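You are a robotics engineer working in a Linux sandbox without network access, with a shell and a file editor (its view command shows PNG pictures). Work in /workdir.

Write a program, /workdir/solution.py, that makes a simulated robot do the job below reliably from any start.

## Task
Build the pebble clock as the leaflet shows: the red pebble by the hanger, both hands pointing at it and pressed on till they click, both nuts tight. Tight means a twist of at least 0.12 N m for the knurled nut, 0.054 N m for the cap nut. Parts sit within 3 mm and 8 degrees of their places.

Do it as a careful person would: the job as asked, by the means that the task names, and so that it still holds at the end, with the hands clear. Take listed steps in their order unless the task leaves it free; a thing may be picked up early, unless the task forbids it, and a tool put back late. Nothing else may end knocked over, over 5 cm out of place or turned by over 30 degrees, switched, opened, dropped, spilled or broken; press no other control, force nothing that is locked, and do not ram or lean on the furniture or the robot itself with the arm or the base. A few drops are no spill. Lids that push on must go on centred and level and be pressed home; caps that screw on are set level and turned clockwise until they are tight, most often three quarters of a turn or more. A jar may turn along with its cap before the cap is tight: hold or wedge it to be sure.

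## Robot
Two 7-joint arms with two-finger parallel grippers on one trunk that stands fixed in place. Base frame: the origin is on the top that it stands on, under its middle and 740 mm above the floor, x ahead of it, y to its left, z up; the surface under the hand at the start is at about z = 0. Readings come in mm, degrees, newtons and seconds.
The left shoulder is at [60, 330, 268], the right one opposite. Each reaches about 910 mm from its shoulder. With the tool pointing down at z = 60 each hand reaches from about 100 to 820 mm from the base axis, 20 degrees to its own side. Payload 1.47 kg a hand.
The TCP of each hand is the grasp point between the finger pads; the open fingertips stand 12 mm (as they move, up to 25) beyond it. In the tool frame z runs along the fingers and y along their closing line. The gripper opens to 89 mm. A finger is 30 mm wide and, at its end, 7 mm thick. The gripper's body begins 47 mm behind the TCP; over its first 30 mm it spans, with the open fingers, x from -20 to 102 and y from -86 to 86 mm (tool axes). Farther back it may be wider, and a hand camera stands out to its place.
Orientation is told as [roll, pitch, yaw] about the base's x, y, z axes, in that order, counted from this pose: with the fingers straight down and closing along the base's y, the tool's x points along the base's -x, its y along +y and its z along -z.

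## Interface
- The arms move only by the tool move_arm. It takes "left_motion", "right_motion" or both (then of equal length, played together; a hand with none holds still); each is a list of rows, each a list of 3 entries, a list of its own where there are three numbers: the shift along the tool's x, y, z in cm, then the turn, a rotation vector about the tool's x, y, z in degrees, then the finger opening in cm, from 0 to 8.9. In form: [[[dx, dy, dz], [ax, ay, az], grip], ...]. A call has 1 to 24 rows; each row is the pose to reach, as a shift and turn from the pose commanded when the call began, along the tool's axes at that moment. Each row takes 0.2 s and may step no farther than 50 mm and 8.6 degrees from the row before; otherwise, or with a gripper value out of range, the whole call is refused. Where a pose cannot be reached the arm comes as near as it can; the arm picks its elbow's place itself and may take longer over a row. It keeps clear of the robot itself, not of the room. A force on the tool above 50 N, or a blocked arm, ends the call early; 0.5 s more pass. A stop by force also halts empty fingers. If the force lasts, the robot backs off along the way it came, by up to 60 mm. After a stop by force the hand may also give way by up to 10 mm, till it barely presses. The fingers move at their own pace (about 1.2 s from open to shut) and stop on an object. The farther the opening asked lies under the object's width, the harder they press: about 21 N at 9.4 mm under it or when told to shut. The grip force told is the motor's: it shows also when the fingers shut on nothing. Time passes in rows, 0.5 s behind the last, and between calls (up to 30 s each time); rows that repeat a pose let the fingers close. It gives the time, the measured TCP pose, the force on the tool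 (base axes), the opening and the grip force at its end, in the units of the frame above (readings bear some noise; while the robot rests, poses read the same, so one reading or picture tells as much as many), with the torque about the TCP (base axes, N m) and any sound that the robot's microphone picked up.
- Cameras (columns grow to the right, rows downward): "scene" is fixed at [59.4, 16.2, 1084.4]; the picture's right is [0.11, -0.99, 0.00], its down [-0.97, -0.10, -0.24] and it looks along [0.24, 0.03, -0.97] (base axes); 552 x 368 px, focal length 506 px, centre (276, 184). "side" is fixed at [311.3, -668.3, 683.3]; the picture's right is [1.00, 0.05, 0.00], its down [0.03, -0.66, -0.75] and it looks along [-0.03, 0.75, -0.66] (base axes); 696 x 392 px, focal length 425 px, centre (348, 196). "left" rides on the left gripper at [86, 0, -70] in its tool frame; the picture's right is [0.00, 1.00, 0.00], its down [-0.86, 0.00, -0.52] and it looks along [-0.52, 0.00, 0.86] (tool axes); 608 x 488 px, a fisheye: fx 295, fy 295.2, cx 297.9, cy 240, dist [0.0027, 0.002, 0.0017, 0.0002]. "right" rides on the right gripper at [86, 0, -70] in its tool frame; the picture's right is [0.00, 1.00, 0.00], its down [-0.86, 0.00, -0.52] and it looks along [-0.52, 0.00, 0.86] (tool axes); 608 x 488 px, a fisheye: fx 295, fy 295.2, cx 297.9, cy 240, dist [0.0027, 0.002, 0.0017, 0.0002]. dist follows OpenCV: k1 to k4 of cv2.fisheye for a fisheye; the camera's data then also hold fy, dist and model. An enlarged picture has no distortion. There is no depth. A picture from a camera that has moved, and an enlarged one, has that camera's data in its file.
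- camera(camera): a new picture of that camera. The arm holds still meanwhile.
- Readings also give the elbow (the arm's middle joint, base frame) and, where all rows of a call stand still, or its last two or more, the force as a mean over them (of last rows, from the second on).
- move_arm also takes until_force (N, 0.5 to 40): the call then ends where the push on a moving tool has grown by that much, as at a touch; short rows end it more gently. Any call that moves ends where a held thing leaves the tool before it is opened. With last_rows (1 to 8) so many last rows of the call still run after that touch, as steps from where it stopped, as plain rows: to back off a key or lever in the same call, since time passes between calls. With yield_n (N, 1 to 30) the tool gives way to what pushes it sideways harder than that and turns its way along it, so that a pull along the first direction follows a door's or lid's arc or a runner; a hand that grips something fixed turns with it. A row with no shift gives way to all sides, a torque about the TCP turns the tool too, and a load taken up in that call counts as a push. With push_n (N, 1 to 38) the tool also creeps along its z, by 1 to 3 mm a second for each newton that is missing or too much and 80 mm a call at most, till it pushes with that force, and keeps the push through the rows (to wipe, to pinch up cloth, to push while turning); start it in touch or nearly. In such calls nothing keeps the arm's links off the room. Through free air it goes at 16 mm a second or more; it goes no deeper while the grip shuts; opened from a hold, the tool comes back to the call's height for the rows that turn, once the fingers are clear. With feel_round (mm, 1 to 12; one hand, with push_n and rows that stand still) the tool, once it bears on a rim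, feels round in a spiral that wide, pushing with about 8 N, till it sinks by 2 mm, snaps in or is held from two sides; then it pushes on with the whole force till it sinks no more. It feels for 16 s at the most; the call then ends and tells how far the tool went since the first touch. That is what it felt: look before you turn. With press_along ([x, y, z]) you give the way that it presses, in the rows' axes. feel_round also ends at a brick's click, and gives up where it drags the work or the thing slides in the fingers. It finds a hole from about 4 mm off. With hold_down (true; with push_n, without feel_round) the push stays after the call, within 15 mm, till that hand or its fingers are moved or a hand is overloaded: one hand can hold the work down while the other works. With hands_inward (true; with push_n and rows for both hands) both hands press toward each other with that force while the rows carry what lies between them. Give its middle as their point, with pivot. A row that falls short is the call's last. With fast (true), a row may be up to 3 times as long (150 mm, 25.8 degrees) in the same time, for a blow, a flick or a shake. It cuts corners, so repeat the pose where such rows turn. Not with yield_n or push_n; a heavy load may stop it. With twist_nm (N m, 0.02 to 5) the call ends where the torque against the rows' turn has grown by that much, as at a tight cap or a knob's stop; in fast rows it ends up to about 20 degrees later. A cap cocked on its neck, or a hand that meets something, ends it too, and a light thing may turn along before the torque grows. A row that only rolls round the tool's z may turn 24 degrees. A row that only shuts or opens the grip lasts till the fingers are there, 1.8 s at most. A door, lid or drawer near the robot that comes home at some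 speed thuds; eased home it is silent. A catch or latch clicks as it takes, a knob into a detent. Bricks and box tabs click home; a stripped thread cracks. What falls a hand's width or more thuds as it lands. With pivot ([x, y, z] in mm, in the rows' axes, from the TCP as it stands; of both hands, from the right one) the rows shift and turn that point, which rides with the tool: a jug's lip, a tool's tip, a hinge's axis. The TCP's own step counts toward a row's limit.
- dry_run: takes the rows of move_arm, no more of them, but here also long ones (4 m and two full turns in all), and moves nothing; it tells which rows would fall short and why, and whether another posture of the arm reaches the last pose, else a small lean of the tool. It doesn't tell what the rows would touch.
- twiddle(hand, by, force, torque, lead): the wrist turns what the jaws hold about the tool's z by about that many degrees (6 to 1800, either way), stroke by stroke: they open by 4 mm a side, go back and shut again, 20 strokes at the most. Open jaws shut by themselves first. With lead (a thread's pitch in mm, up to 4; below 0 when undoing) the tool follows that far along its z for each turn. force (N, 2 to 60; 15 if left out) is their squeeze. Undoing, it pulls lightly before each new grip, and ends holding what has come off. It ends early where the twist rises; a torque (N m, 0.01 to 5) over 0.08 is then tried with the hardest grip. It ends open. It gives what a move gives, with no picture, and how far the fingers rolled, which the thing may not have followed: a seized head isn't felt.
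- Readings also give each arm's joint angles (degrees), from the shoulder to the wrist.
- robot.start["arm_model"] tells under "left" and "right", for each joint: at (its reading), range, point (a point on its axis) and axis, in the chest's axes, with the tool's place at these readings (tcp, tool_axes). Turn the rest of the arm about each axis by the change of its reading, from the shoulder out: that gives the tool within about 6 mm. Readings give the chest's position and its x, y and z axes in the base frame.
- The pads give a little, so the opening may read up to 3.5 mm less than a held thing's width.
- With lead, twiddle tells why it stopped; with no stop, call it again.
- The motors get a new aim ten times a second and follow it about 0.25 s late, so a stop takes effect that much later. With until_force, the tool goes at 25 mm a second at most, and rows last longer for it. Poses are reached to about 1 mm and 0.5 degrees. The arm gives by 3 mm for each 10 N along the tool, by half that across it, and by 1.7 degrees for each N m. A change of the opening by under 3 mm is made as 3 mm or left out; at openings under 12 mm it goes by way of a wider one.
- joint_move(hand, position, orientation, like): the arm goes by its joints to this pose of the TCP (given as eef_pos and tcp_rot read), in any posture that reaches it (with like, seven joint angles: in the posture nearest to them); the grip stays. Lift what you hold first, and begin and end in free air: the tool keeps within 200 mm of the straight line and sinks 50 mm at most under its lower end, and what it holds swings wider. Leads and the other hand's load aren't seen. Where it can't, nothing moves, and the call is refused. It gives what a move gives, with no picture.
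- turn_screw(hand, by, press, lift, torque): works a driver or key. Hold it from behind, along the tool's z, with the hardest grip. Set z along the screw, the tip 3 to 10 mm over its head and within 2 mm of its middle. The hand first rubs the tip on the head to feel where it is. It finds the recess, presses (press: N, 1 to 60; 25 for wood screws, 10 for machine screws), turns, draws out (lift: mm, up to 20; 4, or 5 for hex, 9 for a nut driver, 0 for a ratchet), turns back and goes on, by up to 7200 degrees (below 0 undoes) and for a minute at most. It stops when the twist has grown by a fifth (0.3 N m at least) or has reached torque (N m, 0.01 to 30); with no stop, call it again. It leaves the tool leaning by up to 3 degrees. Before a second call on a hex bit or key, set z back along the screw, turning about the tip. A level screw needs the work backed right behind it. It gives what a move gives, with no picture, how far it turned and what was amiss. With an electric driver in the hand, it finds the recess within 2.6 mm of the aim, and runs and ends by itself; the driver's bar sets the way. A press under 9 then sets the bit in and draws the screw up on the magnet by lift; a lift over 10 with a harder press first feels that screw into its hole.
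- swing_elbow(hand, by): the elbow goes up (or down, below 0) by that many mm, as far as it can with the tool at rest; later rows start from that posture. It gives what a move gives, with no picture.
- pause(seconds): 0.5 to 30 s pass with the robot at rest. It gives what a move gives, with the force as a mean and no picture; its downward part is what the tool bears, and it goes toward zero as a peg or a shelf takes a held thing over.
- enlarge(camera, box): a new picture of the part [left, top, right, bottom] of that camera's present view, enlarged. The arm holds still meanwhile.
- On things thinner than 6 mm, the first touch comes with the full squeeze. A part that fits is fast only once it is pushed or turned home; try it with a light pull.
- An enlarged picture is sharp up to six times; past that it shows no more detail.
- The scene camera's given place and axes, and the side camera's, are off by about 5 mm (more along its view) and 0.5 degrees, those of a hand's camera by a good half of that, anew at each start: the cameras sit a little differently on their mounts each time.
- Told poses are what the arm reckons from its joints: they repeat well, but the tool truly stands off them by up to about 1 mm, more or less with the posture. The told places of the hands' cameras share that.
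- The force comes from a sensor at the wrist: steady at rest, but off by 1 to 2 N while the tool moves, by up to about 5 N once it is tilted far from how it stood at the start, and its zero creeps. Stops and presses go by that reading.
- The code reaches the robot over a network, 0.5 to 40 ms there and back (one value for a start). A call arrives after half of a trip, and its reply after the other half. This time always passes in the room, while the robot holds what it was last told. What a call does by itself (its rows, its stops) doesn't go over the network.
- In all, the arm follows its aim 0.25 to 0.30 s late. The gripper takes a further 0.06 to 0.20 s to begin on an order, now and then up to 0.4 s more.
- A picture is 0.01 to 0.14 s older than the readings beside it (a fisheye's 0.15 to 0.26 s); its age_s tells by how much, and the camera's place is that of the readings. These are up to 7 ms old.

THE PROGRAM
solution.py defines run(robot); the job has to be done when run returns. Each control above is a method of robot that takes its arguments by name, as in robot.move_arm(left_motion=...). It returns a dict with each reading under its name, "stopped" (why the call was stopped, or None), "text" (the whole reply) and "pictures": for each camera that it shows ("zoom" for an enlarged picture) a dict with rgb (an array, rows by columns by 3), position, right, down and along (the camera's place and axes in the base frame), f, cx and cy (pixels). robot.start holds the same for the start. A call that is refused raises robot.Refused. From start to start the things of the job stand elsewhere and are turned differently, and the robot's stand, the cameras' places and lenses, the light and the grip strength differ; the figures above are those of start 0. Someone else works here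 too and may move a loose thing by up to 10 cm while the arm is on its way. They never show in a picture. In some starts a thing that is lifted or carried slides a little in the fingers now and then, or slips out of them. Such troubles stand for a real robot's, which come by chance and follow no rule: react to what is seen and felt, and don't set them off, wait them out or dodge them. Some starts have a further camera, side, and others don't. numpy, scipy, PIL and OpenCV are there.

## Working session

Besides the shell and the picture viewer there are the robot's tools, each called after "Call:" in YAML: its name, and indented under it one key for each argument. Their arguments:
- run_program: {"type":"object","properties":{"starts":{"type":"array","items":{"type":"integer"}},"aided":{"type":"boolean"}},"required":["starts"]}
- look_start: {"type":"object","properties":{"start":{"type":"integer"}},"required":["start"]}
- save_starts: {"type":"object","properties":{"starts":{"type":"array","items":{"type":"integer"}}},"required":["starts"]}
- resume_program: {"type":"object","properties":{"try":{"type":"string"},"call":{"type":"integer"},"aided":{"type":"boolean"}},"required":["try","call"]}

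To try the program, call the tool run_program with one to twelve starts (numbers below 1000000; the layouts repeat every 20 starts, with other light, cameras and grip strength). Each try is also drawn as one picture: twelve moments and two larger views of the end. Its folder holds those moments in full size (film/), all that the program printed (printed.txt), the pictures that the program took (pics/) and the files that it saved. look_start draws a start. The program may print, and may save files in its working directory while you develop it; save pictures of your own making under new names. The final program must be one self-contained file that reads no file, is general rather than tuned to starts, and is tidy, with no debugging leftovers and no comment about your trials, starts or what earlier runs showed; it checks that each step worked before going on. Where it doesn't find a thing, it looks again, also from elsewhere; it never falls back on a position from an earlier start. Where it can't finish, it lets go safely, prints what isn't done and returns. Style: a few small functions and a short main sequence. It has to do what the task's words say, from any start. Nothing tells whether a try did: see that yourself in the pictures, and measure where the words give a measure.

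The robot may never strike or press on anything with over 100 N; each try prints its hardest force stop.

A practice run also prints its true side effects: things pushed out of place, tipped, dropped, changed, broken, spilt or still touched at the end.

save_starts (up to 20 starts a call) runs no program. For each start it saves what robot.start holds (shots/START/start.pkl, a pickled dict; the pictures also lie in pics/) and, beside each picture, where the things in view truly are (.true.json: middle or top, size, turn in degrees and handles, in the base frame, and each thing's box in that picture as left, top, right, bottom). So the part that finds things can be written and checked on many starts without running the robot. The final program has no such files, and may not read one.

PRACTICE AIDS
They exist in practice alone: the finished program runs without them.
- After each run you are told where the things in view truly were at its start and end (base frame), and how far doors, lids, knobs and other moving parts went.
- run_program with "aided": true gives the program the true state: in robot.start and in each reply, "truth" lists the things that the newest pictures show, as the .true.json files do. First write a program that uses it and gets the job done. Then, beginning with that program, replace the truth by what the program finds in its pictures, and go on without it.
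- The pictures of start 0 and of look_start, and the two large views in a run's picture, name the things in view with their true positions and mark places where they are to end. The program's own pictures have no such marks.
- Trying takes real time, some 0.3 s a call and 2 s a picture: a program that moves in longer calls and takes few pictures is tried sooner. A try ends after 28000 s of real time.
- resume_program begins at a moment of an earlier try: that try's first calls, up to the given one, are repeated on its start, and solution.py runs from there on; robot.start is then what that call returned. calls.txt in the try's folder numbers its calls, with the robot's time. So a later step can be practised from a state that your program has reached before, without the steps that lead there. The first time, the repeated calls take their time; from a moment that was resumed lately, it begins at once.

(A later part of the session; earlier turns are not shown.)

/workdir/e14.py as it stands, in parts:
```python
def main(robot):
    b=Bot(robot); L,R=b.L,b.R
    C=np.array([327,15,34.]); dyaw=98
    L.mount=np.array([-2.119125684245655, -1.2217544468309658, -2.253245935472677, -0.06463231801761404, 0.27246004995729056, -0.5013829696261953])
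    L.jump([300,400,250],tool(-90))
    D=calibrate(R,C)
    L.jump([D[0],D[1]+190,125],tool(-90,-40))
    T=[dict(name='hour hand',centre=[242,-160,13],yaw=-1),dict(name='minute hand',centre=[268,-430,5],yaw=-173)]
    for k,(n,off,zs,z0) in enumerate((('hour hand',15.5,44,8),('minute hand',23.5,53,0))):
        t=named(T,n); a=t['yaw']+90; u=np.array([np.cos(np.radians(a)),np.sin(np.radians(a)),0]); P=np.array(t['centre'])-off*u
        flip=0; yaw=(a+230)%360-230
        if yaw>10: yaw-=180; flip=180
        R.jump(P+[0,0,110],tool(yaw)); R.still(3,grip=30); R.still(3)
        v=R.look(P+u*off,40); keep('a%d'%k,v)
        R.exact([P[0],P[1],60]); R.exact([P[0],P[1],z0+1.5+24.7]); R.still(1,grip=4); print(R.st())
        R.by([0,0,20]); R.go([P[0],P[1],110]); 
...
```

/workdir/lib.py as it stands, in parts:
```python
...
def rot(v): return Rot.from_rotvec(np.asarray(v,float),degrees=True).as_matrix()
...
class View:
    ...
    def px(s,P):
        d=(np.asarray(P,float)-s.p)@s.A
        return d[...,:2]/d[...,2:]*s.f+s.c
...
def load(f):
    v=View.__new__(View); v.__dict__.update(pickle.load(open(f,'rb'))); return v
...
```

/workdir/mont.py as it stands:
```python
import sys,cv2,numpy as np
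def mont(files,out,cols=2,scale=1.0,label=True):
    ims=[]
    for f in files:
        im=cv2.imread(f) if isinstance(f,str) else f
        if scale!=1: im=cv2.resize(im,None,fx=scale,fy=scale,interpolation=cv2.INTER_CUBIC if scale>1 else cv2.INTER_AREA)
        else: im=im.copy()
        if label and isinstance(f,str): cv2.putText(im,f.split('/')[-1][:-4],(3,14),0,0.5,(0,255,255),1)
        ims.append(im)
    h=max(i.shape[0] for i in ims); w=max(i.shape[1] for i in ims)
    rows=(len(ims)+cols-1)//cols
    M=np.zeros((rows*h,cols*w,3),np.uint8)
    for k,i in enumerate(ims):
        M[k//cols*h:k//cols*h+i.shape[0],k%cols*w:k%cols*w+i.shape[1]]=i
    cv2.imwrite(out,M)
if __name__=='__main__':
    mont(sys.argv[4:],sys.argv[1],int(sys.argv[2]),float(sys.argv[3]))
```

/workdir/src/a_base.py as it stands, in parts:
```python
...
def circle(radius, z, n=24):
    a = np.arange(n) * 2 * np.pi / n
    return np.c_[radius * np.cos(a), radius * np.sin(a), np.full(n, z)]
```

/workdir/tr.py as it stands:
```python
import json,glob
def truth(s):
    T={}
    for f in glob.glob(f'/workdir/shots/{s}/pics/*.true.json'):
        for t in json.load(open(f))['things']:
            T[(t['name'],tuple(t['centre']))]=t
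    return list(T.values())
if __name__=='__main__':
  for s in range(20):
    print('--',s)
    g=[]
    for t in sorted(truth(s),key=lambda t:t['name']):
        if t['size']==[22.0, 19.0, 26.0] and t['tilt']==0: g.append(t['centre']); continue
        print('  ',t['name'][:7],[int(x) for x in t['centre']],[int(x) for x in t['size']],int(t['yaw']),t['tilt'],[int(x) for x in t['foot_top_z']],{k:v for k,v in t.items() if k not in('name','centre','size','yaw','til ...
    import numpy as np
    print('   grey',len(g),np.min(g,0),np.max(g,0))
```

```bash
cd /workdir && cat > col.py <<'E'
exec(open('lib.py').read())
import glob
from tr import truth
import PIL.Image, PIL.ImageDraw
S={}
def samp(v,P,r=1):
    u=np.round(v.px(P)).astype(int)
    if not (10<u[0]<598 and 10<u[1]<560): return None
    return v.rgb[u[1]-r:u[1]+r+1,u[0]-r:u[0]+r+1].reshape(-1,3).astype(float)
for d in sorted(glob.glob('runs/01[89]_start*')):
    s=int(d.split('start')[1]); T=truth(s); D,DL,dy=pickle.load(open(d+'/cal.pkl','rb')); line=[]
    for n in ('r0','r1','r3','l0','l1'):
        v=load(f'{d}/{n}.pkl'); 
        f=[samp(v,D[:3]+[40*np.cos(a),40*np.sin(a),0]) for a in range(6)]; f=[x for x in f if x is not None]
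        k=[t for t in T if t['name']=='knurled nut'][0]
        m=samp(v,np.array(k['centre'])+[-35,-25,-10]) if n[0]=='r' else None
        line.append('%s f%s%s'%(n,np.median(np.vstack(f),0).astype(int) if f else '',' m%s'%np.median(m,0).astype(int) if m is not None else ''))
    v=load(f'{d}/r2.pkl'); print(s,' '.join(line),'w',np.median(v.rgb[20:200,200:500].reshape(-1,3),0).astype(int))
E
python3 col.py; python3 mont.py v/a.png 5 0.55 $(for s in 0 1 2 3 4 5 6 8 10 11 13 15; do echo runs/019_start$s/r0.png; done) runs/019_start{0,1,10}/l0.png
```

```text
7 r0 f[191 179 166] m[ 96 126 148] r1 f[194 184 170] r3 f m[ 88 115 136] l0 f[191 186 172] l1 f[194 187 175] w [169 149 121]
0 r0 f[191 182 158] m[ 67  95 108] r1 f[209 200 173] r3 f m[ 64  89 102] l0 f[200 188 160] l1 f[223 208 178] w [149 134 101]
1 r0 f[171 170 164] m[ 79 112 136] r1 f[185 182 175] r3 f m[101 139 166] l0 f[181 196 195] l1 f[169 184 182] w [141 131 110]
10 r0 f[185 190 174] m[ 93 137 160] r1 f[192 196 181] r3 f m[ 84 123 143] l0 f[204 191 166] l1 f[214 201 178] w [161 156 125]
11 r0 f[203 210 196] m[103 150 174] r1 f[208 216 202] r3 f m[102 146 171] l0 f[169 166 151] l1 f[177 174 158] w [158 153 126]
13 r0 f[174 170 155] m[ 87 122 141] r1 f[164 160 145] r3 f m[ 90 124 142] l0 f[190 185 172] l1 f[189 185 171] w [141 129 102]
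15 r0 f[198 190 171] m[104 140 158] r1 f[206 197 178] r3 f m[111 148 166] l0 f[197 189 171] l1 f[189 181 165] w [178 161 129]
2 r0 f[220 225 223] m[108 158 195] r1 f[224 231 228] r3 f m[130 183 224] l0 f[185 182 176] l1 f[198 194 187] w [171 165 147]
3 r0 f[236 229 211] m[126 169 197] r1 f[243 237 219] r3 f m[117 158 182] l0 f[217 209 194] l1 f[223 215 201] w [180 164 135]
4 r0 f[181 171 157] m[ 92 125 145] r1 f[192 182 167] r3 f m[ 95 127 146] l0 f[175 167 142] l1 f[169 161 138] w [153 137 109]
5 r0 f[215 212 198] m[114 157 185] r1 f[210 208 194] r3 f m[123 167 196] l0 f[216 212 193] l1 f[230 226 207] w [178 164 137]
6 r0 f[213 210 193] m[110 152 176] r1 f[184 182 168] r3 f m[114 156 180] l0 f[227 223 211] l1 f[222 219 208] w [175 162 134]
8 r0 f[229 220 206] m[121 163 191] r1 f[232 223 208] r3 f m[115 154 180] l0 f[234 239 228] l1 f[216 222 213] w [186 168 140]
```

View /workdir/v/a.png

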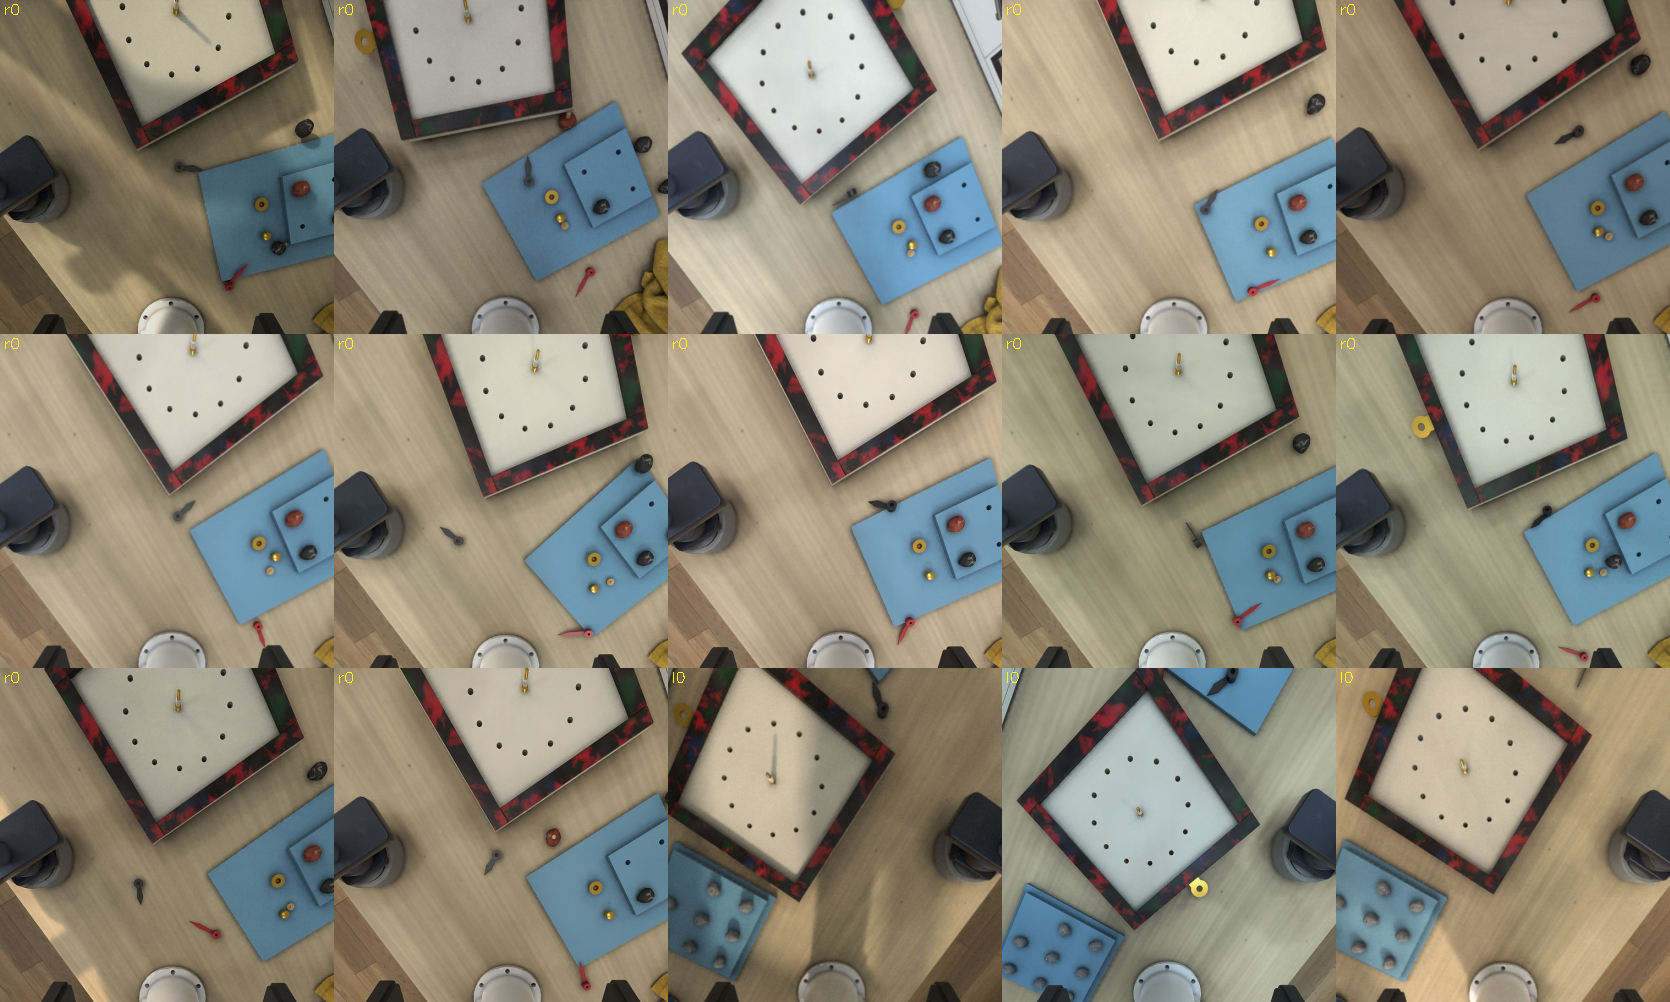

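```bash
cd /workdir && cat > col.py <<'E'
exec(open('lib.py').read())
import glob
from tr import truth
S={}
def samp(v,P,r=1):
    u=np.round(v.px(P)).astype(int)
    if not (10<u[0]<598 and 10<u[1]<560): return np.zeros((0,3))
    return cv2.GaussianBlur(v.rgb,(0,0),1)[u[1]-r:u[1]+r+1:2,u[0]-r:u[0]+r+1:2].reshape(-1,3).astype(float)
for d in sorted(glob.glob('runs/01[89]_start*')):
    s=int(d.split('start')[1]); T=truth(s); D,DL,dy=pickle.load(open(d+'/cal.pkl','rb'))
    for side,ns in (('r',('first','r0','r1','r3')),('l',('l0','l1','l3'))):
        V=[load(f'{d}/{n}.pkl') for n in ns]
        F=np.vstack([samp(v,D[:3]+[r*np.cos(a),r*np.sin(a),0]) for v in V for a in range(6) for r in (40,82)]); W=np.median(F,0)
        def add(k,x): S.setdefault(k,[]).append(x/W)
        add('face',F)
        for v in V:
            for t in T:
                c=np.array(t['centre']); a=np.radians(t['yaw']+90); u=np.array([np.cos(a),np.sin(a),0])
                if t['name']=='pegged pebble':
                    k='red' if t['size'][0]>25.5 else 'black' if t['size'][0]>23 else 'grey'; add(k,samp(v,c+[0,0,4],4))
                    if k=='grey': add('mat',np.vstack([samp(v,c+[dx,dy,-3]) for dx,dy in ((20,0),(-20,0),(0,20),(0,-20))]))
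                if 'hand' in t['name'] and t['tilt']<40: add(t['name'],samp(v,c+u*5-[0,0,3],1))
                if 'nut' in t['name']: add('brass',np.vstack([samp(v,c+[7*np.cos(a),7*np.sin(a),4],0) for a in range(6)])); add('mat',samp(v,c+[-35,-25,-10]))
            add('wood',np.vstack([samp(v,[x,y,0]) for x,y in ((140,200),(150,-170),(550,-330),(140,-60),(130,120),(200,-420))]))
col=dict(face=(255,255,255),red=(0,0,255),black=(255,0,255),grey=(150,150,150),mat=(255,150,0),wood=(0,120,180),brass=(0,255,255)); col['hour hand']=(0,255,0); col['minute hand']=(150,150,255)
im=np.zeros((800,1600,3),np.uint8)
for x in np.arange(-1,1.6,.25):
    for o in (0,800): cv2.line(im,(int(o+320+x*300),0),(int(o+320+x*300),800),(50,50,50)); cv2.putText(im,'%.2f'%x,(int(o+320+x*300),790),0,.4,(255,255,255))
for y in np.arange(-.6,.6,.1): cv2.line(im,(0,int(400-y*700)),(800,int(400-y*700)),(50,50,50)); cv2.putText(im,'%.1f'%y,(0,int(400-y*700)),0,.4,(255,255,255))
for y in np.arange(-2.25,.5,.25): cv2.line(im,(800,int(100-y*300)),(1600,int(100-y*300)),(50,50,50)); cv2.putText(im,'%.2f'%y,(800,int(100-y*300)),0,.4,(255,255,255))
for k,x in S.items():
    r,g,b=np.log(np.vstack(x)+.03).T; w=r-b; gr=g-(r+b)/2; L=(r+g+b)/3
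    print(k,len(w),np.percentile(w,[5,50,95]).round(2),np.percentile(gr,[5,50,95]).round(2),np.percentile(L,[5,50,95]).round(2))
    for i in np.random.permutation(len(w))[:1200]:
        cv2.circle(im,(int(320+w[i]*300),int(400-gr[i]*700)),1,col[k],-1); cv2.circle(im,(int(1120+w[i]*300),int(100-L[i]*300)),1,col[k],-1)
cv2.imwrite('v/a.png',im)
E
python3 col.py
```

```text
face 2680 [-0.01 -0.    0.01] [-0.01  0.    0.01] [-0.06  0.03  0.09]
red 1150 [0.33 0.64 0.75] [-0.23 -0.21 -0.01] [-1.4  -0.9  -0.61]
grey 6450 [-0.16 -0.12 -0.07] [-0.04 -0.02 -0.01] [-0.88 -0.59 -0.33]
mat 4464 [-0.59 -0.54 -0.49] [0.03 0.05 0.06] [-0.71 -0.44 -0.19]
black 2500 [-0.07 -0.03  0.02] [-0.03 -0.02  0.01] [-1.59 -1.21 -0.72]
brass 345 [0.01 0.87 1.03] [-0.48  0.25  0.31] [-1.04 -0.54 -0.23]
hour hand 152 [-0.17 -0.1   0.05] [-0.04 -0.02  0.01] [-1.5  -1.16 -0.83]
minute hand 92 [0.39 0.72 0.9 ] [-0.58 -0.45 -0.27] [-1.01 -0.76 -0.56]
wood 780 [0.   0.18 0.22] [-0.    0.03  0.04] [-0.64 -0.24 -0.11]
```

View /workdir/v/a.png

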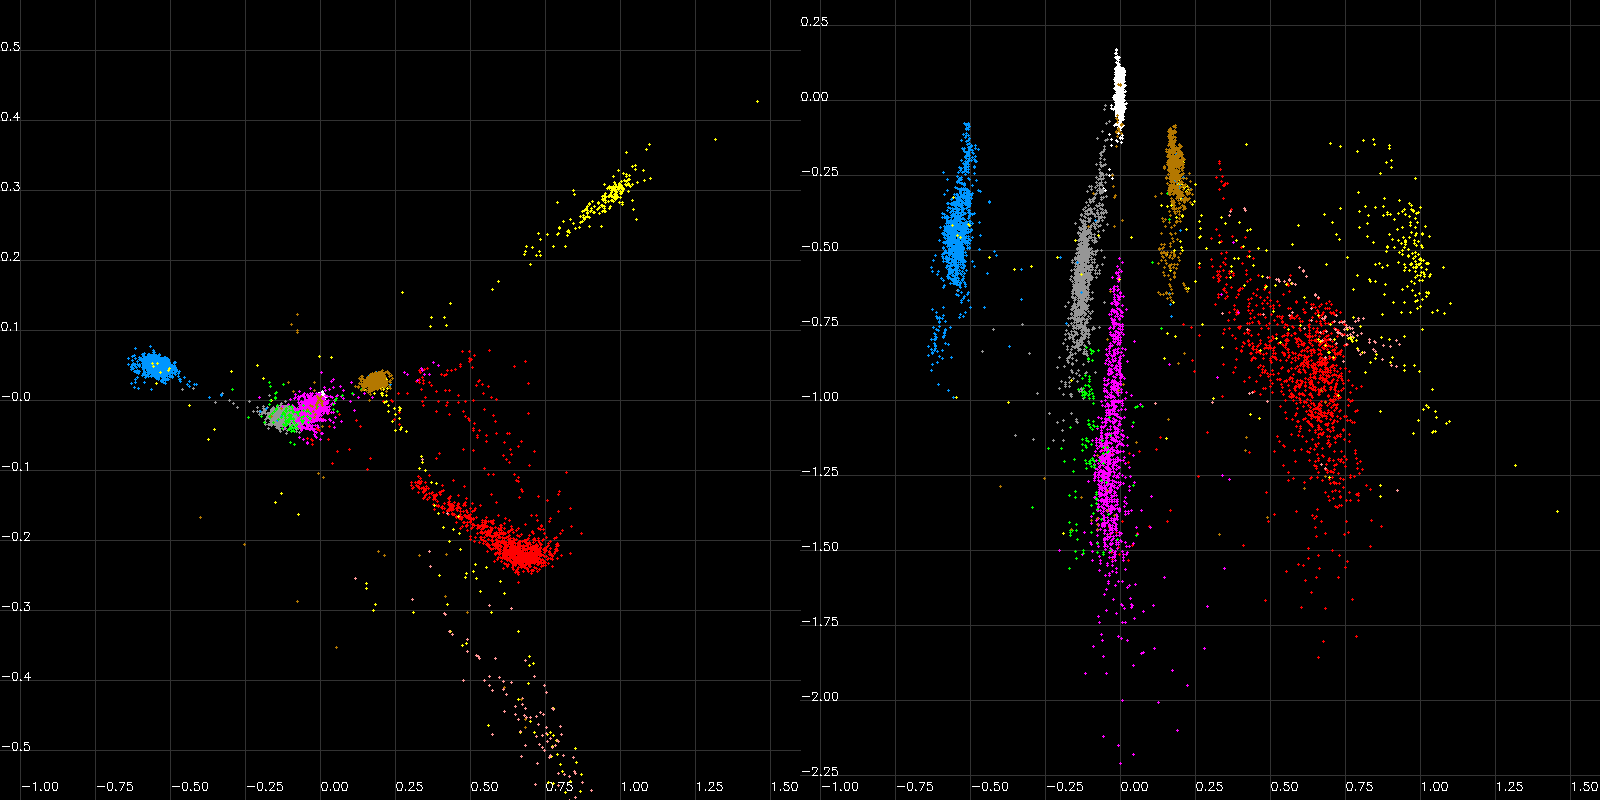

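```bash
cd /workdir && cat > m2.py <<'E'
exec(open('lib.py').read())
from mont import mont
def ortho(v,c,yaw,z,half,s):
    n=int(2*half*s); g=(np.arange(n)+.5)/s-half; X,Y=np.meshgrid(g,-g); R=rot([0,0,yaw])
    P=np.stack([X,Y,0*X],-1)@R.T+[c[0],c[1],z]; u=v.px(P).astype(np.float32)
    im=cv2.remap(v.rgb[:,:,::-1].copy(),u[...,0],u[...,1],cv2.INTER_CUBIC)
    st=10 if half<60 else 20
    for t in range(-int(half)//st*st,int(half)+1,st):
        k=int((t+half)*s); cv2.line(im,(k,0),(k,8),(0,255,255)); cv2.putText(im,str(t),(k-8,20),0,.33,(0,255,255)); k=int((half-t)*s); cv2.line(im,(0,k),(8,k),(0,255,255)); cv2.putText(im,str(t),(10,k+3),0,.33,(0,255,255))
    return im
if __name__=='__main__':
    ims=[ortho(load('runs/016_start14/a0.pkl'),[242,-160],89,9,40,6.25),ortho(load('runs/016_start14/a1.pkl'),[268,-430],-83,1,40,6.25)]
    v=load('runs/019_start5/r3.pkl'); ims.append(ortho(v,[290,-208-26],0,7.3,125,2)); ims.append(ortho(load('runs/019_start5/r2.pkl'),[380,-230],0,19.3,125,2))
    v=load('runs/019_start5/l3.pkl'); ims.append(ortho(v,[320,310],0,20,125,2)); ims.append(ortho(load('runs/019_start5/l0.pkl'),[320,310],0,8,125,2))
    D,DL,dy=pickle.load(open('runs/019_start5/cal.pkl','rb')); v=load('runs/019_start5/l1.pkl'); print(DL,dy)
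    ims.append(ortho(v,DL,DL[3],42,166.6,1.5)); 
    ims.append(ortho(load('runs/019_start5/r0.pkl'),[30,0],0,0,125,2))
    mont(ims,'v/a.png',4)
E
python3 m2.py
```

```text
[311.37435994  53.13134221  33.86230059   5.0835618 ] 5.0
```

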